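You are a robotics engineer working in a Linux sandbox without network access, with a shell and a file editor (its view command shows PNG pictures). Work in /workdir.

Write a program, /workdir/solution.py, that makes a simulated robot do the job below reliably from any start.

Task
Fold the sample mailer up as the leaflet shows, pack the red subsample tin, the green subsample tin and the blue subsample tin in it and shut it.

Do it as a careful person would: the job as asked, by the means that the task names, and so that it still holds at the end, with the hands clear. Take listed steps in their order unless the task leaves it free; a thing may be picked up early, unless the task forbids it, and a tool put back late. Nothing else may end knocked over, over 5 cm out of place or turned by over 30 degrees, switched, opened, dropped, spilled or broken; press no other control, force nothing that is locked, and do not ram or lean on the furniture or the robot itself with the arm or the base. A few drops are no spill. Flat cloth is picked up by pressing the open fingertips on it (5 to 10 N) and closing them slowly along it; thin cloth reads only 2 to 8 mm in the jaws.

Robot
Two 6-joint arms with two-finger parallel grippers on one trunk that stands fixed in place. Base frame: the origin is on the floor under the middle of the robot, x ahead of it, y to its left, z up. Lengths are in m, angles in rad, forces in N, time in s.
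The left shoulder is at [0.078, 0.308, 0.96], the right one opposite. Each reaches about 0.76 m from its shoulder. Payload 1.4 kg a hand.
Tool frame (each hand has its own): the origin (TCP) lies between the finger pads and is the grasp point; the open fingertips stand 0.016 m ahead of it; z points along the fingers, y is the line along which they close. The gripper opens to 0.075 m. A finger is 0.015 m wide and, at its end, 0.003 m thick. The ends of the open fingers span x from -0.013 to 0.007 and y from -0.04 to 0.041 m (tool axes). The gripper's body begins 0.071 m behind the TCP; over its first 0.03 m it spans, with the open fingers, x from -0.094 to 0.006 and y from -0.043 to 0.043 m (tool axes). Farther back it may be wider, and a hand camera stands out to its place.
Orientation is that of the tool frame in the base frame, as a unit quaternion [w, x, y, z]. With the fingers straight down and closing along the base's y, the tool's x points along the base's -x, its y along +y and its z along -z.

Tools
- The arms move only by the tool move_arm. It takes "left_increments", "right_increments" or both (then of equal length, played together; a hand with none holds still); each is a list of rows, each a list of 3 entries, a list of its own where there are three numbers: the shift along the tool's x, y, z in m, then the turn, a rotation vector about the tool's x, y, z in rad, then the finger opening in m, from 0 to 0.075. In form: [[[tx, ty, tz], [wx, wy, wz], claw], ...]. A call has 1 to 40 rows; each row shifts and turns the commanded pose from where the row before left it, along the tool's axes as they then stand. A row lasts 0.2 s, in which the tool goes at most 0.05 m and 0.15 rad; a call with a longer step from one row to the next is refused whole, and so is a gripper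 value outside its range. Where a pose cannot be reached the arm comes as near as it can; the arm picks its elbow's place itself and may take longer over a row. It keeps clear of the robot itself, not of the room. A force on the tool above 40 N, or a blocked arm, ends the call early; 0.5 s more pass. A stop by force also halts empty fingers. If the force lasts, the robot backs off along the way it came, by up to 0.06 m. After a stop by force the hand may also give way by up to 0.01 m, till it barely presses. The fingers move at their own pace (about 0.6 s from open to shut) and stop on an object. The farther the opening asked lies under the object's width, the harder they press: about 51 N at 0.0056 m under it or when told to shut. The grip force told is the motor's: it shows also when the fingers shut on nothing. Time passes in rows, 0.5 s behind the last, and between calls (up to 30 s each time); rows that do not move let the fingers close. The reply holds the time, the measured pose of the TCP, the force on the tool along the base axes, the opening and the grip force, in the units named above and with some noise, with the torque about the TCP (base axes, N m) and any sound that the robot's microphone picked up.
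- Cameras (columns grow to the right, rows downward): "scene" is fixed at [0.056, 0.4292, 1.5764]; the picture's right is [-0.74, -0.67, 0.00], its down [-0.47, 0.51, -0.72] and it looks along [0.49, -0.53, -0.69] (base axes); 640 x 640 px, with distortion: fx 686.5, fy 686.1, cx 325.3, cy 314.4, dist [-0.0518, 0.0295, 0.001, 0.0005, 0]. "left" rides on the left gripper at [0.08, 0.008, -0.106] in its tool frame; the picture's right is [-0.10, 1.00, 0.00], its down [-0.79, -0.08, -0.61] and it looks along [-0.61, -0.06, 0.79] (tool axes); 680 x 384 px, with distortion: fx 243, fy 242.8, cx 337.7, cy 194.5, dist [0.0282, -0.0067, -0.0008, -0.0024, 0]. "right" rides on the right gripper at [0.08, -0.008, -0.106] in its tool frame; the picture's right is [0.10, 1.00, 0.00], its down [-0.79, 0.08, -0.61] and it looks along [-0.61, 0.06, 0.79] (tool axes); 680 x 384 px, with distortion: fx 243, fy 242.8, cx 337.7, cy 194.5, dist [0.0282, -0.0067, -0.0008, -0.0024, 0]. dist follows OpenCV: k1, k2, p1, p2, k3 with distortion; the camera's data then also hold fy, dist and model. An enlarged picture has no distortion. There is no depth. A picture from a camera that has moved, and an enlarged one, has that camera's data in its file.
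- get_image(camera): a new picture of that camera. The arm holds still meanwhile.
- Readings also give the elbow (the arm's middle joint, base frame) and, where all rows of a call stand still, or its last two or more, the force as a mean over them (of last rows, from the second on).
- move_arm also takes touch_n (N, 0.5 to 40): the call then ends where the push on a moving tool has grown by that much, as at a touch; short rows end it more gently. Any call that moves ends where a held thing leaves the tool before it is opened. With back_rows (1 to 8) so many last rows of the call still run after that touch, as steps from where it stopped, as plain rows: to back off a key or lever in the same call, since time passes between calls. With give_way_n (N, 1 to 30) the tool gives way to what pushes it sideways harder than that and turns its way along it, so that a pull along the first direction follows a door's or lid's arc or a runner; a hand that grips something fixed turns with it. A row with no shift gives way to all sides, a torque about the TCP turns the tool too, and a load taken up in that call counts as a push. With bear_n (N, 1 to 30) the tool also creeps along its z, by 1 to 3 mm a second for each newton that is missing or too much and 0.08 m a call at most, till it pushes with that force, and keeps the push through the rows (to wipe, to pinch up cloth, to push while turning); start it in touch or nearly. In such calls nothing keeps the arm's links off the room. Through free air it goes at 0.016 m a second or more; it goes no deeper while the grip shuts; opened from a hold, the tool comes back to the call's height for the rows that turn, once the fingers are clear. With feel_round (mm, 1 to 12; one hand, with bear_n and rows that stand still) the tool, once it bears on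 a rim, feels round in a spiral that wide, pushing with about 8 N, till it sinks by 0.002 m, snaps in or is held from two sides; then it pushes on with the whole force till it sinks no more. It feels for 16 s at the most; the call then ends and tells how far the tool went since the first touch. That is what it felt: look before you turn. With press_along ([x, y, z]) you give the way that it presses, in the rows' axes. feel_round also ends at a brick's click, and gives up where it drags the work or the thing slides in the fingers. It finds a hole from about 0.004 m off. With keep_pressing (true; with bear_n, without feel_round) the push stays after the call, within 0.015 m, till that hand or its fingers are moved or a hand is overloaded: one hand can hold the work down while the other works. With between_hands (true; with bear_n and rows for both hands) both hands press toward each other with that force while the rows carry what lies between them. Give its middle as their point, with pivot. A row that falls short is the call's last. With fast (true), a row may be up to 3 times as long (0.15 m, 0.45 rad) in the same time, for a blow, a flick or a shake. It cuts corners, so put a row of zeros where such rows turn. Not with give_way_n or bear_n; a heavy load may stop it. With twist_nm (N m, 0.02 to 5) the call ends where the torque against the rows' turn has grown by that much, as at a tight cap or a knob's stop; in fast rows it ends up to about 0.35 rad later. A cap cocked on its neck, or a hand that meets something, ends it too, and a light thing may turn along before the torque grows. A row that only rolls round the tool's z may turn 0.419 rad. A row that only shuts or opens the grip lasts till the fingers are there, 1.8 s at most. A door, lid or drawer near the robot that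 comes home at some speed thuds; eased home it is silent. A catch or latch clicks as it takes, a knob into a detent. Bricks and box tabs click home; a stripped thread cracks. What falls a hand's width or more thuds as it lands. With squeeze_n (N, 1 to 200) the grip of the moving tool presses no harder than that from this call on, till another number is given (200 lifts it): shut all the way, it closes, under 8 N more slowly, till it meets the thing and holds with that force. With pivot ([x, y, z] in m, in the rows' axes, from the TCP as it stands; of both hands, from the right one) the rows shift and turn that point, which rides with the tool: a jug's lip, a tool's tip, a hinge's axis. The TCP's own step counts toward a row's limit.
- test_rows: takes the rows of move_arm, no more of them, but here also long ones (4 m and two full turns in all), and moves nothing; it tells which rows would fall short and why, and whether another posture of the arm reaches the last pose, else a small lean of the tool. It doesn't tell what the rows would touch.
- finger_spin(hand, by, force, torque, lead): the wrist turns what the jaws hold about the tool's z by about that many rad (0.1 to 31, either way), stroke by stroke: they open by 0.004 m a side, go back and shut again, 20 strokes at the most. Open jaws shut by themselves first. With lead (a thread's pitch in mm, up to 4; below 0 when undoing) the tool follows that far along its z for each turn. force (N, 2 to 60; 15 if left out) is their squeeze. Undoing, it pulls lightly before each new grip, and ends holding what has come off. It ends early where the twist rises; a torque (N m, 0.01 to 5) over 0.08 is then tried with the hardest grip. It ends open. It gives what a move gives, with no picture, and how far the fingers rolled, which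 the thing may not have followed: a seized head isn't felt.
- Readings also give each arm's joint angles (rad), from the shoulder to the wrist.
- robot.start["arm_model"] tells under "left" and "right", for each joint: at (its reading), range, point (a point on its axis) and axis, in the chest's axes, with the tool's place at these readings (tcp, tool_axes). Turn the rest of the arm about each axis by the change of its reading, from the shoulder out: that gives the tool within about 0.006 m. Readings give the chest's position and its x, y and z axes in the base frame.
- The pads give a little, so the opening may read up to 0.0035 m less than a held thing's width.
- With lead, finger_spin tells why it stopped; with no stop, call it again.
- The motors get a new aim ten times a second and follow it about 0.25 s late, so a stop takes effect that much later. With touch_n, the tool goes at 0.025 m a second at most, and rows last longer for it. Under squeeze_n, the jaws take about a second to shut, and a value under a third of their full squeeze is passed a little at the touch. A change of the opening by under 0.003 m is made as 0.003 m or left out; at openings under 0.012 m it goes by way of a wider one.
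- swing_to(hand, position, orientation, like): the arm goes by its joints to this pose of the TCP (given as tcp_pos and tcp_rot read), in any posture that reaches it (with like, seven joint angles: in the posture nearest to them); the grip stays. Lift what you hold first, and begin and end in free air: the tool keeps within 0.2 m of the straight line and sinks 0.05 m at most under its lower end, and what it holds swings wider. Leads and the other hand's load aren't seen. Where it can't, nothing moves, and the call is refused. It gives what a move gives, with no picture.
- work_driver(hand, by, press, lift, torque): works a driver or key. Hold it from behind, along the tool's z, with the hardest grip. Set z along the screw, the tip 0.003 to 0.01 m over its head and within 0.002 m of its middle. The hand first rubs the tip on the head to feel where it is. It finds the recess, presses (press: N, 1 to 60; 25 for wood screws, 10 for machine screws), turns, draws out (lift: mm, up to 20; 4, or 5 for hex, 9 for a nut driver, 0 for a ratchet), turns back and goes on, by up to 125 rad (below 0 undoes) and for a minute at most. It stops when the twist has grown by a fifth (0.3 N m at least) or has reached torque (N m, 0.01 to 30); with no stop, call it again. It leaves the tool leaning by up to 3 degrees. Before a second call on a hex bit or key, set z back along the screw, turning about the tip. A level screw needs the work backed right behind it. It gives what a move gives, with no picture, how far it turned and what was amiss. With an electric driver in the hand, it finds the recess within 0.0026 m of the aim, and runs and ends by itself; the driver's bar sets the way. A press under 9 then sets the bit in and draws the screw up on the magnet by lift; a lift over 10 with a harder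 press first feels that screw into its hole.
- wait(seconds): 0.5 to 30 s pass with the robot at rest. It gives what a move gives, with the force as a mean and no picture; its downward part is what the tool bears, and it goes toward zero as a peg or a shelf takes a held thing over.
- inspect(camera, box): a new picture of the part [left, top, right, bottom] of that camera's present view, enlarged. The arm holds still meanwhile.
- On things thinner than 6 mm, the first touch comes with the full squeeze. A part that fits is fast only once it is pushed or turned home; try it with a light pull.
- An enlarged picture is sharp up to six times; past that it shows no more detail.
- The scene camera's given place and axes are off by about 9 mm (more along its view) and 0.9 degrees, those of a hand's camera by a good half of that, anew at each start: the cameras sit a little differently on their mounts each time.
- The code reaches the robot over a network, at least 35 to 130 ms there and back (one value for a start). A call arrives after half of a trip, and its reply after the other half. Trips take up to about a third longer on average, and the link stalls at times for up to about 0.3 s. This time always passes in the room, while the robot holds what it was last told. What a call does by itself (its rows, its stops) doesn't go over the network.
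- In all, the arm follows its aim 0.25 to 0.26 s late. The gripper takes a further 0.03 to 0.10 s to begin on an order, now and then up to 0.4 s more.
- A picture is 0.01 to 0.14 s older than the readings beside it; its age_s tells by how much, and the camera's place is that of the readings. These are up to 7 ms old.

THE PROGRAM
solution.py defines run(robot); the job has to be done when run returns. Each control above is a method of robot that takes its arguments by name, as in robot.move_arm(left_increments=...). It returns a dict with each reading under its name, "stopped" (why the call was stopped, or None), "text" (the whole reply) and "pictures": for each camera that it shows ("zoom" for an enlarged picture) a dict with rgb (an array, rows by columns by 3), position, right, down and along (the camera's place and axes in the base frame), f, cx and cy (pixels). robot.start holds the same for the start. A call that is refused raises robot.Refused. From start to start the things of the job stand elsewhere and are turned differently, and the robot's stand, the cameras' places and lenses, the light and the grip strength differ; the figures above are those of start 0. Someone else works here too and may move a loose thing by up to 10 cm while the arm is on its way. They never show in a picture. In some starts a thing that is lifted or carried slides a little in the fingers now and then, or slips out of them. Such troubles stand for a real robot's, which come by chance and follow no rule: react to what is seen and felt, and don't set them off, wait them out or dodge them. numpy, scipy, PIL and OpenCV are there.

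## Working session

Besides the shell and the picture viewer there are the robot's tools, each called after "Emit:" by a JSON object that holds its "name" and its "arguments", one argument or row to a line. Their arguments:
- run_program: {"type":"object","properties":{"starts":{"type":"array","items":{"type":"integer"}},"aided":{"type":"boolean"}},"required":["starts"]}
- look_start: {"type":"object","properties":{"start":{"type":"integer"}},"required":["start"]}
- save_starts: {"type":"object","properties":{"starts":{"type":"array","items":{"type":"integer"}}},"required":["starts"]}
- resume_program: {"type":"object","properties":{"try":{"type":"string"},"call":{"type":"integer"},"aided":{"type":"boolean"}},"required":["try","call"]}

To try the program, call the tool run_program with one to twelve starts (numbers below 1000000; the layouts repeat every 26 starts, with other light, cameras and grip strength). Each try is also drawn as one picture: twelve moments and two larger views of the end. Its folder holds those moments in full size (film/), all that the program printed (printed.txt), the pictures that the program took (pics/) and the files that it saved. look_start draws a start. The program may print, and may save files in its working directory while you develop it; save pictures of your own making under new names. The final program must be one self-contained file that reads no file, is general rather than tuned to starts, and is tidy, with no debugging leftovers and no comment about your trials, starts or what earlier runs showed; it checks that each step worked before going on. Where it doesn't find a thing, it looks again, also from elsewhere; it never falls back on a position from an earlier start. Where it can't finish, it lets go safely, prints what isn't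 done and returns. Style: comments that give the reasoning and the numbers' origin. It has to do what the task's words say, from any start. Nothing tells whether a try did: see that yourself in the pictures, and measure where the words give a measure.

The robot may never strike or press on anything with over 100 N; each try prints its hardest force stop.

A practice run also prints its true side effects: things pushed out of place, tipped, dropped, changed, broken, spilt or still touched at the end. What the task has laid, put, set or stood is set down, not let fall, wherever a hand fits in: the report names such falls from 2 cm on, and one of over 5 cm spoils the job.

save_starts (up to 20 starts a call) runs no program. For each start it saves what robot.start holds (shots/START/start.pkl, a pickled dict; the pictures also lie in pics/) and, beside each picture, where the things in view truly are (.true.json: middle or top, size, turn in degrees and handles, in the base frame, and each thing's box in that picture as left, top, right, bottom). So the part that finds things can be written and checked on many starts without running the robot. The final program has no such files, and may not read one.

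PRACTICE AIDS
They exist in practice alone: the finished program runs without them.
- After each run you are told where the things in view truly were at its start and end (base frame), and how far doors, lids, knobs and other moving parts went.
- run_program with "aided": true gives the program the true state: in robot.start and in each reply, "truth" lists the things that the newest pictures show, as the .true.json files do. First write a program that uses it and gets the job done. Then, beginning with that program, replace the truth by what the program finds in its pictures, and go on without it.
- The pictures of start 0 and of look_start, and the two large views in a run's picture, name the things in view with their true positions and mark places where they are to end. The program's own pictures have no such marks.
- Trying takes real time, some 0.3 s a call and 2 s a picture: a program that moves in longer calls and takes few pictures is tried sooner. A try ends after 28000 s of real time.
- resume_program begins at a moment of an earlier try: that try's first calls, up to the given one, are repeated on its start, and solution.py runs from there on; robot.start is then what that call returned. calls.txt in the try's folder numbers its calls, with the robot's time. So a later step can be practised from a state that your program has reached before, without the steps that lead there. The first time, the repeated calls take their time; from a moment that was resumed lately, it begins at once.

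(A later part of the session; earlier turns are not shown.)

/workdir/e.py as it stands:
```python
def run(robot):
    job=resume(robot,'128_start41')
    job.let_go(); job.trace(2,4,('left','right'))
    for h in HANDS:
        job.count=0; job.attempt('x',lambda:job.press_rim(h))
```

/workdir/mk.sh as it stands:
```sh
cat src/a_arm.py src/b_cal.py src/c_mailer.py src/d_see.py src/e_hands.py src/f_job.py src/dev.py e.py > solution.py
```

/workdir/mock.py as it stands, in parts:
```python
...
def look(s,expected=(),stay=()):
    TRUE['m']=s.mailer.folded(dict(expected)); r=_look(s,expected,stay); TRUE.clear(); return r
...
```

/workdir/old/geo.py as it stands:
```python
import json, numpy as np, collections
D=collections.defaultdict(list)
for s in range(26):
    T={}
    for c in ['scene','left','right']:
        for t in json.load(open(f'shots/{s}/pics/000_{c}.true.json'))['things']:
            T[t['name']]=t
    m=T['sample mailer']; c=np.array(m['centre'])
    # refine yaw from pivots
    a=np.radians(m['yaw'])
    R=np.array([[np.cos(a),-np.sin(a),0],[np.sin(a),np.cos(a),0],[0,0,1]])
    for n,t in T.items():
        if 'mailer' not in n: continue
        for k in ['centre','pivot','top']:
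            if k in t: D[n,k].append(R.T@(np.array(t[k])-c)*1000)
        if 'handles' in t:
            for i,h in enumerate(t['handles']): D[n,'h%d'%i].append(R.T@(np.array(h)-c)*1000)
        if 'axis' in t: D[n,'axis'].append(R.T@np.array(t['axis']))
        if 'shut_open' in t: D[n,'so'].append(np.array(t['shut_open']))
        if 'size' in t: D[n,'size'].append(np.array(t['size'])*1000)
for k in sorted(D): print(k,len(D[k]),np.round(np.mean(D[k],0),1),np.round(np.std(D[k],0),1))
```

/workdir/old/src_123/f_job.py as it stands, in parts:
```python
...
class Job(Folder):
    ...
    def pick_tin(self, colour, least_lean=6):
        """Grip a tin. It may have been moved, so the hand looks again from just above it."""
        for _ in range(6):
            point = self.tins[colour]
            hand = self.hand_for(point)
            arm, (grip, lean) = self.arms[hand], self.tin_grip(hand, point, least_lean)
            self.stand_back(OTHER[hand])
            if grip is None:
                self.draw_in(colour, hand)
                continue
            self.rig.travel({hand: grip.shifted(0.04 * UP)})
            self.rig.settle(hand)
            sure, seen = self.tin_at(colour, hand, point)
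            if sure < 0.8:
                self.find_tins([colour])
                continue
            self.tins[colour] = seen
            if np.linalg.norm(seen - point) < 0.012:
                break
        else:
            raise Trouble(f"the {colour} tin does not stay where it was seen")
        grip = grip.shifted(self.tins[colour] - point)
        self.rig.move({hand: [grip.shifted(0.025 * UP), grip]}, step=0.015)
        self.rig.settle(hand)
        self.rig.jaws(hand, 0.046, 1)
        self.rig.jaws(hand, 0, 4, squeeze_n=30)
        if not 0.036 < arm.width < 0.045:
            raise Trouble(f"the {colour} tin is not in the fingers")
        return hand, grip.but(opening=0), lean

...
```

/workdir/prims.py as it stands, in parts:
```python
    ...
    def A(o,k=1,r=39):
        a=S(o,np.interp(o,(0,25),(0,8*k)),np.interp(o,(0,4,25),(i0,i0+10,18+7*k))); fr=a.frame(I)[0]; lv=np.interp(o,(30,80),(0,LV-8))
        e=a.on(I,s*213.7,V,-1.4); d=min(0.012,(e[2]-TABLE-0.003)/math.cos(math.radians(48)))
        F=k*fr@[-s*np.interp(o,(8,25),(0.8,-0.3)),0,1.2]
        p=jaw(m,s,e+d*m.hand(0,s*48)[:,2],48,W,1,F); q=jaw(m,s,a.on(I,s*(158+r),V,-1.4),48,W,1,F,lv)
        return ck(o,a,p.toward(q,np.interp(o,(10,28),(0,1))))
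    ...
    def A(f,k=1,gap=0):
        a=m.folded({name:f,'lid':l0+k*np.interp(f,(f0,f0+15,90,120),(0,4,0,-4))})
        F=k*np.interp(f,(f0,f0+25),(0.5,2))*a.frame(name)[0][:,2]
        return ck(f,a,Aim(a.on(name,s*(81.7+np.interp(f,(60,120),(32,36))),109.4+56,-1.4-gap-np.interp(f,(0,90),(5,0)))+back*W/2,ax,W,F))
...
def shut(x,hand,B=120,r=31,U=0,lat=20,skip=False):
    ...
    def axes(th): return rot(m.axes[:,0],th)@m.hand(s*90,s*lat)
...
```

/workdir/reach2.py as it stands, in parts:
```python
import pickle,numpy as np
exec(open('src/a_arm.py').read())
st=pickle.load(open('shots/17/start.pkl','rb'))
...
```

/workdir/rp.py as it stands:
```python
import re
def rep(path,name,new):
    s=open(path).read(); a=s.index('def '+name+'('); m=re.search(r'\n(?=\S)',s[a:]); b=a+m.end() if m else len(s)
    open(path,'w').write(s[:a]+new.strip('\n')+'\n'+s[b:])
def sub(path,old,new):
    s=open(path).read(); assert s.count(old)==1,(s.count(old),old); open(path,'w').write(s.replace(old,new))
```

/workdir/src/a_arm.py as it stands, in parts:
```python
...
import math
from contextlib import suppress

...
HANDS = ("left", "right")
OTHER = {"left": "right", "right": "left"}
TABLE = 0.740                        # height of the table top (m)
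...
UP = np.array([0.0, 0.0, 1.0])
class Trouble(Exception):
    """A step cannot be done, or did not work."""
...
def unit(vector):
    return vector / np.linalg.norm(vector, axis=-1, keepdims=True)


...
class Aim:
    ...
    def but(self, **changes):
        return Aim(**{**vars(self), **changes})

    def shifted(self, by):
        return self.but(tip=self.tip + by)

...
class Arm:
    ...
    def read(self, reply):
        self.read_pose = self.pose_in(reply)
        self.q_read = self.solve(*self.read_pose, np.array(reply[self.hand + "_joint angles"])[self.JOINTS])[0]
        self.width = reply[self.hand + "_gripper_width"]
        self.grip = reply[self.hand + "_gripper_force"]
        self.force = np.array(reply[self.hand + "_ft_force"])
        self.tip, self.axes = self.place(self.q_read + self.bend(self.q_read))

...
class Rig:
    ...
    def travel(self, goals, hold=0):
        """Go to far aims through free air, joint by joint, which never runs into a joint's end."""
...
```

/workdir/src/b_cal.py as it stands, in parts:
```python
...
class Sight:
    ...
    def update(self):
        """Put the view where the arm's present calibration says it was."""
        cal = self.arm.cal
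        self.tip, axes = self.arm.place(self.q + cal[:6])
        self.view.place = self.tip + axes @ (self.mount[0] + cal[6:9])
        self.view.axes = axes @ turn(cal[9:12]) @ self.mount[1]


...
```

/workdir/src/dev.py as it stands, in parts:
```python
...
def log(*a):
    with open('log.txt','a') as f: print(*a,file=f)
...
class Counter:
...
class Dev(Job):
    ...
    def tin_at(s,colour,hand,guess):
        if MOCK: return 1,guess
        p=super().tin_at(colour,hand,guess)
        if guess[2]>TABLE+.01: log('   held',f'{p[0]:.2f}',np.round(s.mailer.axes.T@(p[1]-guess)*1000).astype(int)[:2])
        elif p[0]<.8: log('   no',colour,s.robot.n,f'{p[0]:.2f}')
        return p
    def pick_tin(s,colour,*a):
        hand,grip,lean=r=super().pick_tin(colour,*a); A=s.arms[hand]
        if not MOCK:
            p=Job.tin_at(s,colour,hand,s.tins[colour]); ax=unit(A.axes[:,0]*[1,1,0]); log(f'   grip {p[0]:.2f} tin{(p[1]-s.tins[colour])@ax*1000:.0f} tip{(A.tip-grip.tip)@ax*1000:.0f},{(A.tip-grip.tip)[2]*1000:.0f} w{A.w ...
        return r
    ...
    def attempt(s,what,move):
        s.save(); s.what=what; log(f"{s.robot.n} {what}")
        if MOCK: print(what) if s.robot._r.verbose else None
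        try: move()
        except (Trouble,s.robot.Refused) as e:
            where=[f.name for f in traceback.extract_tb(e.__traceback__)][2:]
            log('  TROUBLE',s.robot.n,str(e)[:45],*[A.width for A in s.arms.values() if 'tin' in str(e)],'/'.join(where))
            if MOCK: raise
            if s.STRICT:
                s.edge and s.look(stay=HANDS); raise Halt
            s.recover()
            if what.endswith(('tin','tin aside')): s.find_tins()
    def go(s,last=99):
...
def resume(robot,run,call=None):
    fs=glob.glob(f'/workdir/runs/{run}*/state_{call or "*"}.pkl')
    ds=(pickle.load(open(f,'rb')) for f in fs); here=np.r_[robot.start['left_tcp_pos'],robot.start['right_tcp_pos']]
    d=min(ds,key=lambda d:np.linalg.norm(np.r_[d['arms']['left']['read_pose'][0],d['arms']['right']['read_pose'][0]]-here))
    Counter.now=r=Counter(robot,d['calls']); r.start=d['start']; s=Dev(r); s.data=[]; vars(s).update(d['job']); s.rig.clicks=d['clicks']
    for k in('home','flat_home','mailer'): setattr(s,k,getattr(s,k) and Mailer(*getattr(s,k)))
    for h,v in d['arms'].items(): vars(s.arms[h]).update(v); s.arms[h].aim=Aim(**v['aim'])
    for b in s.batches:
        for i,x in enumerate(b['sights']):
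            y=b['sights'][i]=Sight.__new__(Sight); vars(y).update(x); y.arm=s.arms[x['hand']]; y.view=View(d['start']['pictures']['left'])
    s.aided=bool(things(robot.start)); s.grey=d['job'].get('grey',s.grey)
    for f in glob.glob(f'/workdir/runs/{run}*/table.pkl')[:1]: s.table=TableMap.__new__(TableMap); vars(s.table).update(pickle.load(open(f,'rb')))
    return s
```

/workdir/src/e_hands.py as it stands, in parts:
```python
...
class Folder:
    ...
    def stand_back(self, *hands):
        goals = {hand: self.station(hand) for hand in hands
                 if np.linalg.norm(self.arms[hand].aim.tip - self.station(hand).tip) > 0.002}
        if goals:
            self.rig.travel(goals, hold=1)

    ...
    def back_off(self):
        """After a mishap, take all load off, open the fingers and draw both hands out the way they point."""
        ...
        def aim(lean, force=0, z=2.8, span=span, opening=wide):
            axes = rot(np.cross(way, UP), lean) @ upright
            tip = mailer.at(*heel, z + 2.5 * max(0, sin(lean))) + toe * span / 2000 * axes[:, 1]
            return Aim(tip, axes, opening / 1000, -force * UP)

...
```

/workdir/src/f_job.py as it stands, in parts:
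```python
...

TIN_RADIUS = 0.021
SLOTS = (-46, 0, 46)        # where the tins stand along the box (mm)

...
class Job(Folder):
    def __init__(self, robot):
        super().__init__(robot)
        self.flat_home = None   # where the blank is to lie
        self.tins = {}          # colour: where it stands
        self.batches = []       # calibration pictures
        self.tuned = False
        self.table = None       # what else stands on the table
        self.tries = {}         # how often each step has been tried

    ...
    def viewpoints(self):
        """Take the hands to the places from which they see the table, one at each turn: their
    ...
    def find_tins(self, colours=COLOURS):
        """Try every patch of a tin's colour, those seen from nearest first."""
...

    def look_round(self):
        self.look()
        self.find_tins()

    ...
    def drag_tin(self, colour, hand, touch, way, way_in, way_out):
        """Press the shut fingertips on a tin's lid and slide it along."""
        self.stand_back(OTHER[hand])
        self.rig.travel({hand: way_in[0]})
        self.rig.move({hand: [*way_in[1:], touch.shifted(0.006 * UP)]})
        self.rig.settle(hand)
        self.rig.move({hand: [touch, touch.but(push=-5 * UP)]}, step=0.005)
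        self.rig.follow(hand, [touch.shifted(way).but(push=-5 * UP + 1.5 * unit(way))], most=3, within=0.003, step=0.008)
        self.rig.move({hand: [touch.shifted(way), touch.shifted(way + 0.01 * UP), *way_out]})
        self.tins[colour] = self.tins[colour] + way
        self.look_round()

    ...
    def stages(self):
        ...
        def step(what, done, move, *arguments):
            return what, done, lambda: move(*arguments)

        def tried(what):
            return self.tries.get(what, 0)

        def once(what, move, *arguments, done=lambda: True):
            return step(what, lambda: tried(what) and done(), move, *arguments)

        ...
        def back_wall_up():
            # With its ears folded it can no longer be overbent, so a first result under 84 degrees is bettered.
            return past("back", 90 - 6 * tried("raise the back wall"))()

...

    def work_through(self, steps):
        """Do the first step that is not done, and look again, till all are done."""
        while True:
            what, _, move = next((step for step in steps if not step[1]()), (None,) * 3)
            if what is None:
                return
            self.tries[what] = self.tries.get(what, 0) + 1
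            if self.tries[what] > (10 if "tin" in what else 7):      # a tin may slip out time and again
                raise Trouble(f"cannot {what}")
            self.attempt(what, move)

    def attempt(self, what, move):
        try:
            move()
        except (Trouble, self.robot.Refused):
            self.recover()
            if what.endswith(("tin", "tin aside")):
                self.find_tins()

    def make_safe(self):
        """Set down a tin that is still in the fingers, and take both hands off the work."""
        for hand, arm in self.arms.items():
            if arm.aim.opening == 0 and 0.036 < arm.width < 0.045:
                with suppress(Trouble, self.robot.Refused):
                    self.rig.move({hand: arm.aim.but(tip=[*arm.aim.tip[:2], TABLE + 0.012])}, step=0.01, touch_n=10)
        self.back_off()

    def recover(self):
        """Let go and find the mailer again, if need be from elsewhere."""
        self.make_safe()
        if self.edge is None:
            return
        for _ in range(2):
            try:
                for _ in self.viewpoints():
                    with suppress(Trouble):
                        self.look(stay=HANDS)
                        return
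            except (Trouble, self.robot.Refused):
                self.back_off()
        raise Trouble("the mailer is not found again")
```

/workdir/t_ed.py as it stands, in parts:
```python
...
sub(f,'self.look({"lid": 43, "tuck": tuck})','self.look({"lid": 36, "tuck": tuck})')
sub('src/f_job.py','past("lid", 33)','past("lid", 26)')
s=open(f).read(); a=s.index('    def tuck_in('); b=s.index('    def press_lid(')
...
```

```bash
cd /workdir && cat src/d_see.py
```

```text
# ---------------------------------------------------------------- seeing the folds

def outline_samples(spacing=8.0):
    """Points along both faces' edges of all panels: panel, place (mm), direction, and whether on its crease."""
    rows = []
    for number, (name, (parent, way, crease, outline)) in enumerate(PANELS.items()):
        children = [(way, crease) for mother, way, crease, _ in PANELS.values() if mother == name]
        for a, b in zip(np.array(outline), np.roll(outline, -1, 0)):
            count, middle = max(1, round(np.linalg.norm(b - a) / spacing)), (a + b) / 2
            if not any(abs(middle @ way - crease) < 0.5 for way, crease in children):
                creased = parent is not None and abs(middle @ way - crease) < 0.5
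                rows += [(number, [*(a + (b - a) * (k + 0.5) / count), face], [*(b - a) / count, 0], creased)
                         for k in range(count) for face in (1.4, -1.4)]
    return [np.array(column) for column in zip(*rows)]


EDGE_PANEL, EDGE_PLACE, EDGE_ALONG, EDGE_CREASED = outline_samples()
# Every outline is given ten corners, by splitting its last side, so that all are worked on at once.
OUTLINES = np.array([[(*corner, 0) for corner in [*outline, *np.linspace(outline[-1], outline[0], 12 - len(outline))[1:-1]]]
                     for *_, outline in PANELS.values()]) / 1000


class Shape:
    """The mailer's panels and edges in the base frame."""

    def __init__(self, mailer):
        axes, origins = (np.array(column) for column in zip(*map(mailer.frame, PANELS)))
        self.corners = OUTLINES @ axes.transpose(0, 2, 1) + origins[:, None]
        self.normals = axes[:, :, 2]
        self.points = np.einsum("nij,nj->ni", axes[EDGE_PANEL], EDGE_PLACE / 1000) + origins[EDGE_PANEL]
        self.along = np.einsum("nij,nj->ni", axes[EDGE_PANEL], EDGE_ALONG / 1000)
        # A crease shows as an edge only once it is bent, and less surely than a cut.
        bent = np.abs([mailer.angles[name] for name in PANELS])[EDGE_PANEL]
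        self.weights = np.where(EDGE_CREASED, np.clip((bent - 15) / 30, 0, 0.7), 1)

    def across(self, eye, rays):
        """Per panel, which rays from the eye pass through it; and how far each panel's plane is from the eye."""
        corners = self.corners - eye
        heights = (corners[:, 0] * self.normals).sum(1)
        sides = np.cross(corners, np.roll(corners, -1, 1)) * np.sign(heights)[:, None, None]
        return (sides.transpose(1, 0, 2).astype(np.float32) @ rays.T.astype(np.float32)).min(0) > 0, heights


def hand_hulls(arm, own):
    """Convex point sets that hold a hand's fingers and body, and for the other hand its wrist and camera."""
    def box(*spans):
        return np.array(list(itertools.product(*spans))) / 1000

    half = arm.width * 500
    parts = [np.concatenate([box((8, wide), (side * (half - 2), side * (half + thick)), (back,)) for back, wide, thick in pair])
             for side in (1, -1) for pair in (((3, -8, 4), (-40, -42, 15)), ((-40, -42, 15), (-62, -96, 29)))]
    parts.append(box((12, -96), (-50, 50), (-68, -110)))
    if not own:
        parts += [box((-38, 38), (-38, 38), (-100, -280)), box((0, 108), (-24, 24), (-112, -155))]
    return [arm.tip + part @ arm.axes.T for part in parts]


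def tints(rgb):
    """Redness and, as its imaginary part, yellowness: log ratios of the channels, which shade leaves nearly alone."""
    return -np.diff(np.log(rgb + 2), axis=-1) @ np.array([1, 1j], np.complex64)


def grid(xs, ys, z=0.0):
    """Points over the table, z above it."""
    return np.stack(np.broadcast_arrays(np.array(xs)[:, None], np.array(ys), TABLE + z), -1)


def table_tint(views):
    """How a camera renders the grey table: the commonest tint near neutral in the table's middle."""
    colours = []
    for view in views:
        pixels, shown = view.project(grid(np.arange(0.42, 0.62, 0.01), np.arange(-0.45, 0.4, 0.01)))
        colours.append(view.sample(pixels)[shown])
    colours = np.concatenate(colours)
    tint, grey = tints(colours[(colours.min(1) > 65) & (colours.max(1) < 235)]), 0.03 + 0.1j
    for window in (0.2, 0.15, 0.1, 0.07):
        grey = np.append(tint[np.abs(tint - grey) < window], grey).mean()
    return np.complex64(grey)


class Evidence:
    """What a picture says of where there is card and where edges run."""

    def __init__(self, view, free, grey):
        self.view, self.free, rgb = view, free, view.colours()
        smooth = cv2.GaussianBlur(rgb, (0, 0), 1.6)
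        self.tint, self.bright = tints(rgb) - grey, rgb.max(2)
        tint, bright = tints(smooth) - grey, smooth[..., 1]
        # By this measure card is 0.09 to 0.2 browner than the table; floor and walls 0.04, the table's rim 0.3.
        brown = tint.real - 0.3 * tint.imag
        exposed = np.clip(np.minimum(bright - 12, 252 - smooth[..., 0]) / 25, 0, 1)
        self.card = np.clip(np.minimum(brown - 0.055, 0.24 - brown) / 0.025, -1, 1) * exposed * self.free
        row, column = np.nonzero(self.card[3::7, 3::7])
        self.rays, self.ray_card = view.rays(7 * np.c_[column, row] + 3), self.card[3::7, 3::7][row, column]
        # Slopes of brightness and of redness, as shares of the steepest slope nearby.
        slopes = np.dstack([cv2.Sobel(image, cv2.CV_32F, *order, scale=1 / 8) for image in (
            np.log(cv2.GaussianBlur(rgb.mean(2), (0, 0), 0.8) + 10), 2 * tint.real * bright / (bright + 25))
            for order in ((1, 0), (0, 1))])
        steep = np.linalg.norm(slopes, axis=2)
        self.slopes = slopes / (cv2.dilate(steep, np.ones((7, 7))) + 0.012 + 2 * np.median(steep))[..., None]

    def at(self, points, *images):
        """Whether points show, clear of the hands, and the images' values there (else 0)."""
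        pixels, shown = self.view.project(points)
        column, row = np.moveaxis((pixels + 0.5) * shown[..., None], -1, 0).astype(int)
        shown &= self.free[row, column] > 0
        return [shown] + [image[row, column] * shown for image in images]

    def edges(self, shape, eye, offsets):
        """The edge points that the picture shows, with their normals in it and their weights; and
        for offsets along the normals, how many pixels those are and how clear an edge runs there."""
        pixels, shown = self.view.project(shape.points, eye)
        index = np.flatnonzero(shown & (shape.weights > 0))
        index = index[self.free[tuple(pixels[index, ::-1].astype(int).T)] > 0]
        rays = shape.points[index] - eye
        through, heights = shape.across(eye, rays)
        index = index[~(through & ((shape.normals @ rays.T - heights[:, None]) * np.sign(heights)[:, None] > 0.0005)).any(0)]
        points, pixels = shape.points[index], pixels[index].astype(np.float32)
        along = (10 * (self.view.project(points + 0.1 * shape.along[index], eye)[0] - pixels)).astype(np.float32)
        length = np.linalg.norm(along, axis=1) + 1e-3
        normal = np.c_[along[:, 1], -along[:, 0]] / length[:, None]
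        # What is near the camera shows a millimetre's error as more pixels.
        shifts = np.outer(offsets, np.maximum(1, self.view.picture["f"] / 1500 / np.linalg.norm(points - eye, axis=1))).astype(np.float32)
        where = pixels + shifts[..., None] * normal
        slopes = cv2.remap(self.slopes, where[..., 0], where[..., 1], cv2.INTER_LINEAR) if len(index) else where[..., [0] * 4]
        clear = np.hypot((slopes[..., :2] * normal).sum(2), (slopes[..., 2:] * normal).sum(2))
        # Edges that fall on the same line of the picture share their weight.
        crowd = 1
        for way in (along / length[:, None] ** 2, normal / (shifts[-1] + 1.5)[:, None]):
            crowd = crowd * np.maximum(0, 1 - np.abs(pixels @ way.T - (pixels * way).sum(1)))
        weights = shape.weights[index] * np.minimum(length / 8, 1) / crowd.sum(1)
        return index, normal, weights, shifts, clear * (1 - 0.3 * (offsets / offsets[-1])[:, None] ** 2)

    def score(self, shape, eye, reach):
        _, _, weights, _, clear = self.edges(shape, eye, np.linspace(-reach, reach, 5))
        return 0.15 * self.ray_card @ shape.across(eye, self.rays)[0].any(0) + 2.2 * weights @ (clear.max(0) - 0.35)


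# Turning a panel while the next one out keeps its bearing.
COUPLES = [("back", "lid"), ("lid", "tuck")] + [(f"{hand} {a}", f"{hand} {b}") for hand in HANDS
                                               for a, b in (("outer", "top"), ("outer", "inner"), ("top", "inner"))]


class Fit:
    """The search for the pose and angles that explain the pictures best.

    It works on x, the departure from a guess: u and v (mm), yaw and the creases
    (degrees), and how far each camera truly lies from where it is reckoned (mm).
    """

    def __init__(self, evidence, guess, expected, fixed):
        self.evidence, self.guess = evidence, guess
        self.names = [name for name in PANELS if name != "base" and name not in fixed]
        self.worked = [name for name in self.names if name in expected]
        # A crease that was left alone has seldom moved by more than a few degrees.
        self.spread = np.r_[15, 15, 6, [12 if name in expected else 4 for name in self.names], [1.5] * 3 * len(evidence)]
        self.weight = np.r_[2, 2, 2, [1.5 if name in expected else 3 for name in self.names], [4] * 3 * len(evidence)]
        self.unit = dict(zip(["u", "v", "yaw", *self.names], np.eye(len(self.spread))))
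        self.x, self.reach, self.top = 0 * self.spread, None, None

    def mailer(self, x):
        angles = {name: self.guess.angles[name] + change for name, change in zip(self.names, x[3:])}
        return Mailer(self.guess.at(x[0], x[1], 0), self.guess.yaw + x[2], {**self.guess.angles, **angles})

    def eyes(self, x):
        return [evidence.view.place + slip / 1000 for evidence, slip in zip(self.evidence, x[len(self.unit):].reshape(-1, 3))]

    def score(self, x):
        shape = Shape(self.mailer(x))
        return (sum(evidence.score(shape, eye, self.reach) for evidence, eye in zip(self.evidence, self.eyes(x)))
                - self.weight @ np.log1p((x / self.spread) ** 2) - 3000 * max(0, TABLE - 0.001 - shape.corners[..., 2].min()))

    def within(self, reach):
        """Go on with edges counting within so many pixels."""
        self.reach = reach
        self.top = self.score(self.x)

    def consider(self, xs):
        scores = [self.score(x) for x in xs]
        better = max(scores) > self.top
        if better:
            self.top, self.x = max(scores), xs[int(np.argmax(scores))]
        return better

    def climb(self, *sizes):
        """Shift and turn the whole mailer in steps of so many mm, for as long as that helps.
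        It is also shifted under its upright lid, whose middle is 130 and 90 mm from these creases."""
        ways = [self.unit["u"], self.unit["v"], self.unit["yaw"] / 2] + [
            self.unit["v"] + math.degrees(1 / lever) * self.unit[name]
            for name, lever in (("back", 130), ("lid", 90)) if name in self.worked]
        for size in sizes:
            steps = size * np.array(ways)
            while self.consider(self.x + np.r_[steps, -steps]):
                pass

    def scan(self, names, span):
        """Try each of these creases over a span of degrees. Returns whether one has moved far."""
        before = self.x
        for change in [self.unit[name] for name in names] + [self.unit[a] - self.unit[b] for a, b in COUPLES if {a, b} <= set(names)]:
            self.consider(self.x + np.outer(np.arange(-span, span + 1, 4), change))
        return np.abs(self.x - before).max() > 6

    def drawn(self, x, reach):
        """One least-squares step that draws the edge points to the clearest edges near them."""
        shape = Shape(self.mailer(x))
        motion = np.array([Shape(self.mailer(x + 0.1 * unit)).points - shape.points for unit in self.unit.values()]) * 10
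        stiffness = self.weight / (self.spread ** 2 + x ** 2)
        normal, right_side = np.diag(stiffness), -stiffness * x
        for number, (evidence, eye) in enumerate(zip(self.evidence, self.eyes(x))):
            index, across, weights, shifts, clear = evidence.edges(shape, eye, np.linspace(-reach, reach, 13))
            points = shape.points[index] + np.r_[np.zeros((1, 3)), np.eye(3) * 1e-4][:, None]
            pixels = evidence.view.project(points, eye)[0]
            gain = ((pixels[1:] - pixels[0]) * across).sum(2) * 1e4      # pixels along the normal per m
            slopes = np.zeros((len(x), len(index)))
            slopes[:len(motion)] = np.einsum("knj,jn->kn", motion[:, index], gain)
            slopes[len(motion) + 3 * number:][:3] = -gain / 1000
            weights = weights * np.maximum(clear.max(0) - 0.3, 0) / shifts[-1] ** 2 * 3
            normal += slopes * weights @ slopes.T
            right_side += slopes @ (weights * shifts[clear.argmax(0), np.arange(len(index))])
        return x + np.linalg.solve(normal, right_side)

    def refine(self, *reaches):
        steps = [self.x]
        for reach in reaches:
            steps.append(self.drawn(steps[-1], reach))
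        self.consider(steps[2:])

    def run(self):
        self.within(5)
        self.scan(self.worked, 60)
        self.climb(12, 6)
        self.scan(self.worked, 60)
        self.climb(6, 3)
        self.within(3)
        self.refine(8, 8, 6, 6, 4, 4)
        for _ in range(2):
            moved = self.scan(self.names, 48) | self.scan(self.worked, 108)
            self.refine(5, 4, 4, 3, 3)
            if not moved:
                break
        self.within(1.5)
        self.refine(3, 3, 2, 2, 2)
        return self

    def agreement(self):
        """The share of the fitted edges that lie on edges in the pictures."""
        shape, offsets = Shape(self.mailer(self.x)), np.linspace(-2, 2, 5)
        edges = [evidence.edges(shape, eye, offsets) for evidence, eye in zip(self.evidence, self.eyes(self.x))]
        return sum(weights @ (clear.max(0) > 0.35) for _, _, weights, _, clear in edges) / (3 + sum(edge[2].sum() for edge in edges))


def find_flat(evidence, near, reach, swing):
    """Where the flat blank covers most card, within reach (m) and swing (degrees) of a pose.

    The cameras need not be calibrated: each may see it 20 mm from where the others do.
    """
    step, half, count = 0.005, 56, round(reach / 0.005)
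    offsets = np.arange(-half - count, half + count + 1) * step
    table = grid(*(near.at(*MIDDLE)[:2, None] + offsets))
    maps = [each.at(table, each.card)[1].astype(np.float32) for each in evidence]
    best = -np.inf, None, None
    for yaw in near.yaw + np.arange(-swing, swing + 1, 3):
        blank = np.zeros((2 * half + 1,) * 2, np.float32)
        for corners in (OUTLINES - MIDDLE / 1000) @ rot("z", yaw).T:
            cv2.fillConvexPoly(blank, np.round(corners[:, 1::-1] / step + half).astype(np.int32), 1)
        covers = [cv2.matchTemplate(each, blank, cv2.TM_CCORR) for each in maps]
        cover = sum(0.2 * each + 0.8 * cv2.dilate(each, np.ones((9, 9))) for each in covers)
        best = max(best, (cover.max(), wrap(yaw), np.unravel_index(cover.argmax(), cover.shape)))
    cover, yaw, (row, column) = best
    if cover < 0.25 * blank.sum():
        return None
    return Mailer(table[row + half, column + half] - rot("z", yaw) @ MIDDLE / 1000, yaw)


# ---------------------------------------------------------------- seeing the table and the tins

def front_edge(evidence):
    """The x of the table's front edge before the robot, found by its wooden rim, which is 10 mm wide."""
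    xs, ys, counts = np.arange(0.19, 0.45, 0.002), np.arange(-0.4, 0.35, 0.01), 0
    lines = np.array([grid(xs, ys) + np.outer(slant * (ys + 0.05), [1, 0, 0]) for slant in np.arange(-0.08, 0.081, 0.01)])
    for each in evidence:
        shown, tint, bright = each.at(lines, each.tint, each.bright)
        counts += ((tint.real > 0.3)[:, :-4] & (shown & (np.abs(tint) < 0.15) & (bright > 50))[:, 4:]).sum(2)
    counts = np.array([np.convolve(row, [1, 2, 3, 2, 1], "same") for row in counts])
    if counts.max() < 200:
        raise Trouble("the table's edge is not seen")
    return xs[counts.max(0).argmax() + 2] - 0.01


class TableMap:
    """The table as the first pictures showed it, leaving out what the blank and the tins then covered."""

    def __init__(self, evidence, blank, tins):
        points = grid(np.arange(0.2, 0.8, 0.005), np.arange(-0.62, 0.47, 0.005))
        flat = blank.flat("base", points)
        covered = np.any([within(outline, flat, -9) for *_, outline in PANELS.values()]
                         + [np.linalg.norm(points - tin, axis=-1) < 0.045 for tin in tins], 0)
        self.points = points[~covered]
        self.layers = [each.at(self.points, each.tint, each.bright) for each in evidence]

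    def bare(self, spot, radius):
        """Whether some picture shows nothing but plain table round a spot."""
        near = np.linalg.norm(self.points - spot, axis=1) <= radius
        return not near.any() or any(
            shown[near].all() and np.abs(tint[near]).max() < 0.13 and bright[near].min() > max(50, 0.72 * bright[near].max())
            for shown, tint, bright in self.layers)


# A tin is 42 mm wide and 19 high. Its lid has this tint against the table, round a white label 30 mm wide.
TIN_TOP = 0.019
LID_TINTS = {"red": 0.87 + 0.2j, "green": -0.43 + 0.48j, "blue": -0.31 - 0.5j}
COLOURS = tuple(LID_TINTS)


def lid_mask(evidence, colour):
    share = evidence.tint / LID_TINTS[colour]
    return (share.real > 0.38) & (np.abs(share.imag) < 0.45 * share.real) & (evidence.bright > 30) & (evidence.free > 0)


def tin_guesses(evidence, colour):
    """The places on the table where a picture has a patch of a lid's colour and about its size, likeliest first."""
    view, guesses = evidence.view, []
    mask = cv2.morphologyEx(lid_mask(evidence, colour).astype(np.uint8), cv2.MORPH_CLOSE, np.ones((3, 3)))
    for outline in cv2.findContours(mask, cv2.RETR_EXTERNAL, cv2.CHAIN_APPROX_NONE)[0]:
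        middle, sides, _ = cv2.minAreaRect(outline)
        ray = view.rays(np.array([middle]))[0]
        depth = (TABLE + 0.015 - view.place[2]) / min(ray[2], -1e-3)
        x, y, _ = view.place + depth * ray
        length, width = np.array([max(sides), min(sides)]) * depth / view.picture["f"]
        if 0.2 < x < 0.9 and -0.7 < y < 0.6 and 0.02 < length < 0.085 and width > 0.006:
            guesses.append((abs(length - 0.046), x, y))
    return [np.array([x, y, TABLE]) for _, x, y in sorted(guesses)]


def round_tin(point):
    """A square round the lid of a tin that stands at this point."""
    return point + np.array([[x, y, TIN_TOP] for x in (-0.05, 0.05) for y in (-0.05, 0.05)])


def tin_near(evidence, colour, guess):
    """Where within 35 mm of a guess a coloured ring lies round a plain label, and how plainly (up to 1)."""
    steps = np.arange(-56, 57) / 1000
    shown, lid = evidence.at(grid(guess[0] + steps, guess[1] + steps, guess[2] - TABLE + TIN_TOP), lid_mask(evidence, colour))
    radius = np.hypot(*np.mgrid[-21:22, -21:22])

    def share(image, region):
        return cv2.matchTemplate(image.astype(np.float32), (region / region.sum()).astype(np.float32), cv2.TM_CCORR)

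    ring, label = (radius > 15.5) & (radius < 21), radius < 14.5
    plain = (share(lid, ring) - 1.5 * share(lid, label)) / np.maximum(share(shown, ring), 0.7)
    best = np.unravel_index(plain.argmax(), plain.shape)
    return guess + np.r_[np.array(best) - 35, 0] / 1000, plain.max()
```

```bash
cd /workdir && python3 - <<'E'
from rp import sub
s=open('src/f_job.py').read()
s=s[:s.index('    def work_through')]+'''    def work_through(self, steps):
        """Do the first step that is not done, and look again, till all are done."""
        while True:
            what, _, move = next((step for step in steps if not step[1]()), (None,) * 3)
            if what is None:
                return
            if self.tries[what] == TRIES:
                raise Trouble(f"cannot {what}")
            self.tries[what] += 1
            self.attempt(what, move)

    def attempt(self, what, move):
        """Make a move. After a mishap let go, and find again whatever may have been shifted."""
        try:
            move()
        except (Trouble, self.robot.Refused):
            self.make_safe()
            if self.edge is not None:
                self.insist(self.find_mailer)
            if "tin" in what.split():
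                self.insist(self.find_tins)

    def insist(self, search):
        """A search that fails, or whose hands are stopped on their way, is made up to three times."""
        for _ in range(2):
            with suppress(Trouble, self.robot.Refused):
                return search()
            self.back_off()
        return search()

    def make_safe(self):
        """Set down a tin that is still in the fingers, and take both hands off the work."""
        for hand, arm in self.arms.items():
            if arm.aim.opening == 0 and 0.036 < arm.width < 0.045:
                with suppress(Trouble, self.robot.Refused):
                    self.rig.move({hand: arm.aim.but(tip=[*arm.aim.tip[:2], TABLE + 0.012])}, step=0.01, touch_n=10)
        self.back_off()


def run(robot):
    job = Job(robot)
    stages = job.stages()
    for number, steps in enumerate(stages):
        try:
            job.work_through(steps)
        except (Trouble, robot.Refused) as trouble:
            job.make_safe()
            with suppress(Trouble, robot.Refused):
                job.stand_back(*HANDS)
            undone = [what for what, done, _ in steps if not done()]
            undone += [what for later in stages[number + 1:] for what, _, _ in later]
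            print(f"Stopped: {trouble}. Not done: {'; '.join(dict.fromkeys(undone))}.")
            return
    print("The mailer is folded, packed and shut.")
'''
open('src/f_job.py','w').write(s)
sub('src/f_job.py','''    def look_round(self):''','''    def find_mailer(self):
        for _ in self.viewpoints():
            with suppress(Trouble):
                return self.look(stay=HANDS)
        raise Trouble("the mailer is not seen")

    def look_round(self):''')
sub('src/f_job.py','''        self.tries = {}         # how often''','''        self.tries = Counter()  # how often''')
sub('src/f_job.py','''TIN_RADIUS = 0.021
''','''TRIES = 10                  # so often a step is tried: a tin may slip out time and again
''')
sub('src/f_job.py','''        def tried(what):
            return self.tries.get(what, 0)

''','')
sub('src/f_job.py','lambda: tried(what) and done()','lambda: self.tries[what] and done()')
sub('src/f_job.py','6 * tried("raise the back wall")','6 * self.tries["raise the back wall"]')
sub('src/f_job.py','''        self.stand_back(OTHER[hand])
        self.rig.travel({hand: grip.shifted(0.04 * UP)})''','''        if grip is None:
            raise Trouble(f"the {colour} tin stands out of reach")
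        self.stand_back(OTHER[hand])
        self.rig.travel({hand: grip.shifted(0.04 * UP)})''')
sub('src/a_arm.py','from contextlib','from collections import Counter\nfrom contextlib')
s=open('src/dev.py').read().replace('Counter','Tap').replace('''            s.recover()
            if what.endswith(('tin','tin aside')): s.find_tins()''','''            def again(): raise Trouble('')
            Job.attempt(s,what,again)''').replace("vars(s).update(d['job']);","vars(s).update(d['job']); s.tries=Counter(s.tries);")
open('src/dev.py','w').write(s)
E
grep -n "TIN_RADIUS\|recover" src/*.py; grep -n "Counter" mock.py odd.py; for f in $(grep -l "WIDE\|not lie still" runs/1[12]*/log.txt); do awk -v f=$f '/^[0-9]/{s=$0} /WIDE|not lie still/{print f, s, "|", $0}' $f | cut -c1-150; done | tail -12
```

```text
runs/115_start3/log.txt 55 slide the blank within reach |     log(f"   {s.robot.n} M{d[0]:.0f},{d[1]:.0f},{wrap(m.yaw-h.yaw):.0f}",' '.join(f'{LONG[k]
runs/116_start17/log.txt 771 shut the lid |    806 M6,1,1 l=3 tf=58   WIDE
runs/116_start3/log.txt 434 roll the right inner wall down till it clicks |    452 M5,0,1 rfe=84 row=91 rwt=79 riw=60 rwt!99 riw!39 rbe!90 ag0.76 WIDE
runs/116_start3/log.txt 434 roll the right inner wall down till it clicks |    468 M7,-1,1 row=90 rwt=83 riw=97  ag0.77 WIDE
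runs/116_start3/log.txt 468 open the lid wide |    479 M6,-1,1 l=-18  ag0.76 WIDE
runs/116_start3/log.txt 558 crease the right wing |    584 M-2,-5,1 l=-15 tf=-6 rlw=53  ag0.75 WIDE
runs/118_start3/log.txt 650 crease the lid |    704 M8,-2,-0 l=51 tf=52  ag0.75 WIDE
runs/118_start3/log.txt 704 put the tuck flap inside the front wall |    791 M11,5,14 bw=92 l=50 tf=59  ag0.77 WIDE
runs/120_start3/log.txt 672 t |    727 M11,-18,2 l=71 tf=105   WIDE
runs/120_start3/log.txt 727 p |    749 M11,-18,3 l=90 tf=85 rlw=103 llw=102  ag0.75 WIDE
runs/121_start27/log.txt 209 raise the back wall |    260 M-7,-13,0 fw=59 bw=80 l=10 rbe=-27 rlw=-4 lbe=-26 low=14 lwt=-6 liw=-10 liw!13 low!0 rbe!-19
runs/123_start56/log.txt 772 put the tuck flap inside the front wall |    784 M-88,-158,15 llw=103 llw!93 tf!88  WIDE
```

```bash
cd /workdir && python3 - <<'E'
from rp import sub
sub('src/dev.py',"""p=Job.tin_at(s,colour,hand,s.tins[colour]); ax=unit(A.axes[:,0]*[1,1,0]); log(f'   grip {p[0]:.2f} tin{(p[1]-s.tins[colour])@ax*1000:.0f} tip""","""ax=unit(A.axes[:,0]*[1,1,0]); log(f'   grip L{lean} tip""")
E
echo 'def run(robot):
    begin(robot).go()' > e.py; sh mk.sh; python3 mock.py 0,4,15,17,24 n=1 | grep -v lean; cp -r src old/src_132; cat odd.py
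```

```text
0 pack the red tin : cannot pack the red tin []
4 pack the blue tin : cannot pack the red tin []
15 ok calls 531 time 1240 rows 4144 pics 114
17 ok calls 672 time 1567 rows 5356 pics 152
24 pack the red tin : cannot pack the red tin []
"""python3 odd.py run [starts]: only the steps that were repeated or had trouble"""
import sys,glob,re
for d in sorted(glob.glob(f'runs/{sys.argv[1]}_start*'),key=lambda d:int(d.split('start')[1])):
    if len(sys.argv)>2 and d.split('start')[1] not in sys.argv[2].split(','): continue
    try: L=re.sub(r'\n +',' | ',open(d+'/log.txt').read()).strip().split('\n')
    except OSError: print(d,'no log'); continue
    what=[re.sub(r'^\d+ ','',l.split(' |')[0]) for l in L]; out=[]
    for i,l in enumerate(L):
        l=re.sub(r' \| (grip [^|]*|tins\(\d\)[^|]*|no \w+ \d+ [\d.]+ ?|STOP \d+ row \d+ \(\w+ hand\): the held[^|]*|SOUND \d+ click)','',l); l=re.sub(r' ag0\.[7-9]\d','',l); l=re.sub(r'[rl](wt|iw|be|fe)!\d+ ?','',l) if 'roll' in l else l
        l=re.sub(r'\| SOUND \d+ click ?','',l)
        rep=what.count(what[i])>(2 if 'back ear' in l else 1)
        if rep and sum(w==what[i] for w in what[:i])>=2 and not re.search('TROUBLE|STOP',l): continue
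        if rep or re.search(r'TROUBLE|STOP|KEY|SOUND|WIDE|!|FAR| F \d|GIVEN|CRASH|DONE|calls|draw',l): out.append(re.sub(' +',' ',l).replace('leant on something, up to','leant').replace('stopped in ','')[:400])
    print('==',d.split('/')[1],'layout',int(d.split('start')[1])%26); print('\n'.join(out))
```

```bash
cd /workdir && python3 mock.py 0,4,17,24 | grep -v lean
```

```text
0 ok calls 469 time 1044 rows 3350 pics 102
4 ok calls 475 time 1051 rows 3367 pics 100
17 ok calls 481 time 1066 rows 3427 pics 102
24 ok calls 459 time 1036 rows 3343 pics 102
```

Emit:
{"name": "run_program", "arguments": {
  "starts": [68,95,50,51,78,85,70,91,98,81],
  "aided": true
}}

```text
start 68: the program ran to its end; ended at 296 s after 201 calls; force stops 0; side effects: none; picture: runs/132_start68/film.png
truly, at the start (base frame, m): sample mailer middle [0.463, -0.224, 0.741], turned 165.0 degrees; subsample tin middle [0.456, 0.127, 0.749], turned -116.0 degrees; sample mailer inside top [0.461, -0.227, 0.743], turned 165.0 degrees; subsample tin middle [0.514, -0.038, 0.749], turned -82.0 degrees; subsample tin middle [0.653, -0.468, 0.749], turned 108.0 degrees; sample mailer right lid wing middle [0.321, -0.35, 0.741], turned to 0.0 degrees (shut 90.0, open 0.0); sample mailer lid middle [0.42, -0.377, 0.741], turned to -0.0 degrees (shut 90.0, open 0.0); sample mailer right back ear middle [0.333, -0.27, 0.741], turned to 0.0 degrees (shut 90.0, open 0.0); sample mailer tuck flap middle [0.401, -0.45, 0.741], turned to -0.0 degrees (shut 90.0, open 0.0); sample mailer back wall middle [0.441, -0.301, 0.741], turned to -0.0 degrees (shut 90.0, open 0.0); sample mailer left lid wing middle [0.52, -0.405, 0.741], turned to 0.0 degrees (shut 90.0, open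 0.0); sample mailer right outer wall middle [0.344, -0.191, 0.741], turned to -0.0 degrees (shut 90.0, open 0.0); sample mailer right front ear middle [0.375, -0.118, 0.741], turned to -0.0 degrees (shut 90.0, open 0.0); sample mailer right wall top middle [0.313, -0.183, 0.741], turned to -0.0 degrees (shut 90.0, open 0.0); sample mailer left back ear middle [0.55, -0.33, 0.741], turned to 0.0 degrees (shut 90.0, open 0.0); sample mailer right inner wall middle [0.283, -0.174, 0.741], turned to -0.0 degrees (shut 90.0, open 0.0)
truly, at the end (base frame, m): sample mailer middle [0.463, -0.224, 0.741], turned 165.0 degrees; subsample tin middle [0.456, 0.127, 0.749], turned -116.0 degrees; sample mailer inside top [0.461, -0.227, 0.743], turned 165.0 degrees; subsample tin middle [0.514, -0.038, 0.749], turned -82.0 degrees; subsample tin middle [0.653, -0.468, 0.749], turned 108.0 degrees; sample mailer right back ear middle [0.333, -0.27, 0.741], turned to 0.0 degrees (shut 90.0, open 0.0); sample mailer right lid wing middle [0.321, -0.35, 0.741], turned to 0.0 degrees (shut 90.0, open 0.0); sample mailer right outer wall middle [0.344, -0.191, 0.741], turned to -0.0 degrees (shut 90.0, open 0.0); sample mailer right wall top middle [0.313, -0.183, 0.741], turned to -0.0 degrees (shut 90.0, open 0.0); sample mailer back wall middle [0.441, -0.301, 0.741], turned to -0.0 degrees (shut 90.0, open 0.0); sample mailer right inner wall middle [0.283, -0.174, 0.741], turned to -0.0 degrees (shut 90.0, open 0.0); sample mailer lid middle [0.42, -0.377, 0.741], turned to -0.0 degrees (shut 90.0, open 0.0); sample mailer tuck flap middle [0.401, -0.45, 0.741], turned to -0.0 degrees (shut 90.0, open 0.0); sample mailer right front ear middle [0.375, -0.118, 0.741], turned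 to -0.0 degrees (shut 90.0, open 0.0); sample mailer front wall middle [0.484, -0.146, 0.741], turned to 0.0 degrees (shut 90.0, open 0.0); sample mailer left lid wing middle [0.52, -0.405, 0.741], turned to 0.0 degrees (shut 90.0, open 0.0)
truly, parts that move: sample mailer right lid wing turns from 90 (shut) to 0 (open) degrees: 0 at the start, 0 to 0 on the way, 0 at the end; sample mailer lid turns from 90 (shut) to 0 (open) degrees: -0 at the start, -0 to -0 on the way, -0 at the end; sample mailer right back ear turns from 90 (shut) to 0 (open) degrees: 0 at the start, 0 to 0 on the way, 0 at the end; sample mailer tuck flap turns from 90 (shut) to 0 (open) degrees: -0 at the start, -0 to -0 on the way, -0 at the end; sample mailer back wall turns from 90 (shut) to 0 (open) degrees: -0 at the start, -0 to -0 on the way, -0 at the end; sample mailer left lid wing turns from 90 (shut) to 0 (open) degrees: 0 at the start, 0 to 0 on the way, 0 at the end; sample mailer right outer wall turns from 90 (shut) to 0 (open) degrees: -0 at the start, -0 to -0 on the way, -0 at the end; sample mailer right front ear turns from 90 (shut) to 0 (open) degrees: -0 at the start, -0 to -0 on the way, -0 at the end

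start 95: the program ran to its end; ended at 1432 s after 821 calls; force stops 0; side effects: none; picture: runs/132_start95/film.png
truly, at the start (base frame, m): sample mailer middle [0.465, 0.022, 0.741], turned -93.0 degrees; subsample tin middle [0.772, 0.128, 0.749], turned -102.0 degrees; sample mailer inside top [0.469, 0.022, 0.743], turned -93.0 degrees; subsample tin middle [0.71, 0.21, 0.749], turned 112.0 degrees; subsample tin middle [0.485, -0.235, 0.749], turned -46.0 degrees; sample mailer left front ear middle [0.391, 0.138, 0.741], turned to -0.0 degrees (shut 90.0, open 0.0); sample mailer right front ear middle [0.381, -0.086, 0.741], turned to -0.0 degrees (shut 90.0, open 0.0); sample mailer right inner wall middle [0.456, -0.164, 0.741], turned to 0.0 degrees (shut 90.0, open 0.0); sample mailer right wall top middle [0.458, -0.132, 0.741], turned to -0.0 degrees (shut 90.0, open 0.0); sample mailer left wall top middle [0.472, 0.177, 0.741], turned to -0.0 degrees (shut 90.0, open 0.0); sample mailer left outer wall middle [0.471, 0.145, 0.741], turned to -0.0 degrees (shut 90.0, open 0.0); sample mailer left inner wall middle [0.473, 0.209, 0.741], turned to -0.0 degrees (shut 90.0, open 0.0); sample mailer right outer wall middle [0.459, -0.1, 0.741], turned to -0.0 degrees (shut 90.0, open 0.0); sample mailer front wall middle [0.385, 0.026, 0.741], turned to -0.0 degrees (shut 90.0, open 0.0); sample mailer left back ear middle [0.549, 0.131, 0.741], turned to 0.0 degrees (shut 90.0, open 0.0); sample mailer right back ear middle [0.539, -0.093, 0.741], turned to 0.0 degrees (shut 90.0, open 0.0)
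truly, at the end (base frame, m): sample mailer middle [0.438, -0.036, 0.741], turned -91.0 degrees; subsample tin middle [0.436, -0.038, 0.752], turned 173.0 degrees; sample mailer inside top [0.442, -0.036, 0.743], turned -91.0 degrees; subsample tin middle [0.433, 0.01, 0.752], turned 29.0 degrees; subsample tin middle [0.435, -0.085, 0.752], turned 28.0 degrees; sample mailer right wall top middle [0.436, -0.126, 0.799], turned to 93.6 degrees (shut 90.0, open 0.0); sample mailer left wall top middle [0.44, 0.055, 0.799], turned to 93.6 degrees (shut 90.0, open 0.0); sample mailer right front ear middle [0.406, -0.125, 0.769], turned to 89.4 degrees (shut 90.0, open 0.0); sample mailer right outer wall middle [0.436, -0.129, 0.771], turned to 89.5 degrees (shut 90.0, open 0.0); sample mailer left front ear middle [0.41, 0.055, 0.769], turned to 89.4 degrees (shut 90.0, open 0.0); sample mailer right inner wall middle [0.436, -0.122, 0.771], turned to 85.7 degrees (shut 90.0, open 0.0); sample mailer right lid wing middle [0.437, -0.115, 0.776], turned to 96.9 degrees (shut 90.0, open 0.0); sample mailer left outer wall middle [0.44, 0.058, 0.771], turned to 89.5 degrees (shut 90.0, open 0.0); sample mailer left inner wall middle [0.44, 0.051, 0.771], turned to 85.6 degrees (shut 90.0, open 0.0); sample mailer left lid wing middle [0.441, 0.045, 0.776], turned to 94.0 degrees (shut 90.0, open 0.0); sample mailer lid middle [0.438, -0.036, 0.797], turned to 91.5 degrees (shut 90.0, open 0.0)
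truly, parts that move: sample mailer left front ear turns from 90 (shut) to 0 (open) degrees: -0 at the start, -0 to 136.1 on the way, 89.4 at the end; sample mailer right front ear turns from 90 (shut) to 0 (open) degrees: -0 at the start, -0 to 137.3 on the way, 89.4 at the end; sample mailer right inner wall turns from 90 (shut) to 0 (open) degrees: 0 at the start, 0 to 111.8 on the way, 85.7 at the end; sample mailer right wall top turns from 90 (shut) to 0 (open) degrees: -0 at the start, -0.7 to 95 on the way, 93.6 at the end; sample mailer left wall top turns from 90 (shut) to 0 (open) degrees: -0 at the start, -0.9 to 94.9 on the way, 93.6 at the end; sample mailer left outer wall turns from 90 (shut) to 0 (open) degrees: -0 at the start, -0.2 to 90.5 on the way, 89.5 at the end; sample mailer left inner wall turns from 90 (shut) to 0 (open) degrees: -0 at the start, -0 to 111.6 on the way, 85.6 at the end; sample mailer right outer wall turns from 90 (shut) to 0 (open) degrees: -0 at the start, -0.1 to 90.5 on the way, 89.5 at the end

start 50: the program ran to its end; ended at 1329 s after 769 calls; force stops 0; side effects: none; picture: runs/132_start50/film.png
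truly, at the start (base frame, m): sample mailer middle [0.446, -0.175, 0.741], turned -75.0 degrees; subsample tin middle [0.618, 0.064, 0.749], turned -161.0 degrees; sample mailer inside top [0.449, -0.174, 0.743], turned -75.0 degrees; subsample tin middle [0.586, 0.213, 0.749], turned 142.0 degrees; subsample tin middle [0.515, -0.476, 0.749], turned -180.0 degrees; sample mailer right front ear middle [0.398, -0.304, 0.741], turned to -0.0 degrees (shut 90.0, open 0.0); sample mailer right outer wall middle [0.477, -0.294, 0.741], turned to -0.0 degrees (shut 90.0, open 0.0); sample mailer front wall middle [0.368, -0.196, 0.741], turned to 0.0 degrees (shut 90.0, open 0.0); sample mailer right wall top middle [0.486, -0.325, 0.741], turned to -0.0 degrees (shut 90.0, open 0.0); sample mailer right inner wall middle [0.494, -0.355, 0.741], turned to -0.0 degrees (shut 90.0, open 0.0); sample mailer right back ear middle [0.551, -0.263, 0.741], turned to 0.0 degrees (shut 90.0, open 0.0); sample mailer back wall middle [0.523, -0.154, 0.741], turned to -0.0 degrees (shut 90.0, open 0.0); sample mailer left front ear middle [0.34, -0.087, 0.741], turned to -0.0 degrees (shut 90.0, open 0.0); sample mailer left outer wall middle [0.414, -0.057, 0.741], turned to -0.0 degrees (shut 90.0, open 0.0); sample mailer right lid wing middle [0.627, -0.233, 0.741], turned to 0.0 degrees (shut 90.0, open 0.0); sample mailer left wall top middle [0.405, -0.026, 0.741], turned to -0.0 degrees (shut 90.0, open 0.0)
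truly, at the end (base frame, m): sample mailer middle [0.417, -0.029, 0.741], turned -94.0 degrees; subsample tin middle [0.416, -0.031, 0.752], turned 129.0 degrees; sample mailer inside top [0.421, -0.029, 0.743], turned -94.0 degrees; subsample tin middle [0.419, 0.013, 0.752], turned 59.0 degrees; subsample tin middle [0.414, -0.074, 0.752], turned -73.0 degrees; sample mailer right wall top middle [0.41, -0.119, 0.799], turned to 93.9 degrees (shut 90.0, open 0.0); sample mailer left wall top middle [0.424, 0.061, 0.799], turned to 93.9 degrees (shut 90.0, open 0.0); sample mailer left front ear middle [0.395, 0.063, 0.769], turned to 89.4 degrees (shut 90.0, open 0.0); sample mailer right front ear middle [0.381, -0.116, 0.769], turned to 89.4 degrees (shut 90.0, open 0.0); sample mailer right outer wall middle [0.41, -0.122, 0.771], turned to 89.5 degrees (shut 90.0, open 0.0); sample mailer left outer wall middle [0.425, 0.064, 0.771], turned to 89.5 degrees (shut 90.0, open 0.0); sample mailer right inner wall middle [0.411, -0.115, 0.771], turned to 85.4 degrees (shut 90.0, open 0.0); sample mailer right lid wing middle [0.412, -0.109, 0.776], turned to 94.3 degrees (shut 90.0, open 0.0); sample mailer left inner wall middle [0.424, 0.057, 0.771], turned to 85.4 degrees (shut 90.0, open 0.0); sample mailer left lid wing middle [0.425, 0.052, 0.776], turned to 93.1 degrees (shut 90.0, open 0.0); sample mailer lid middle [0.418, -0.029, 0.797], turned to 91.5 degrees (shut 90.0, open 0.0)
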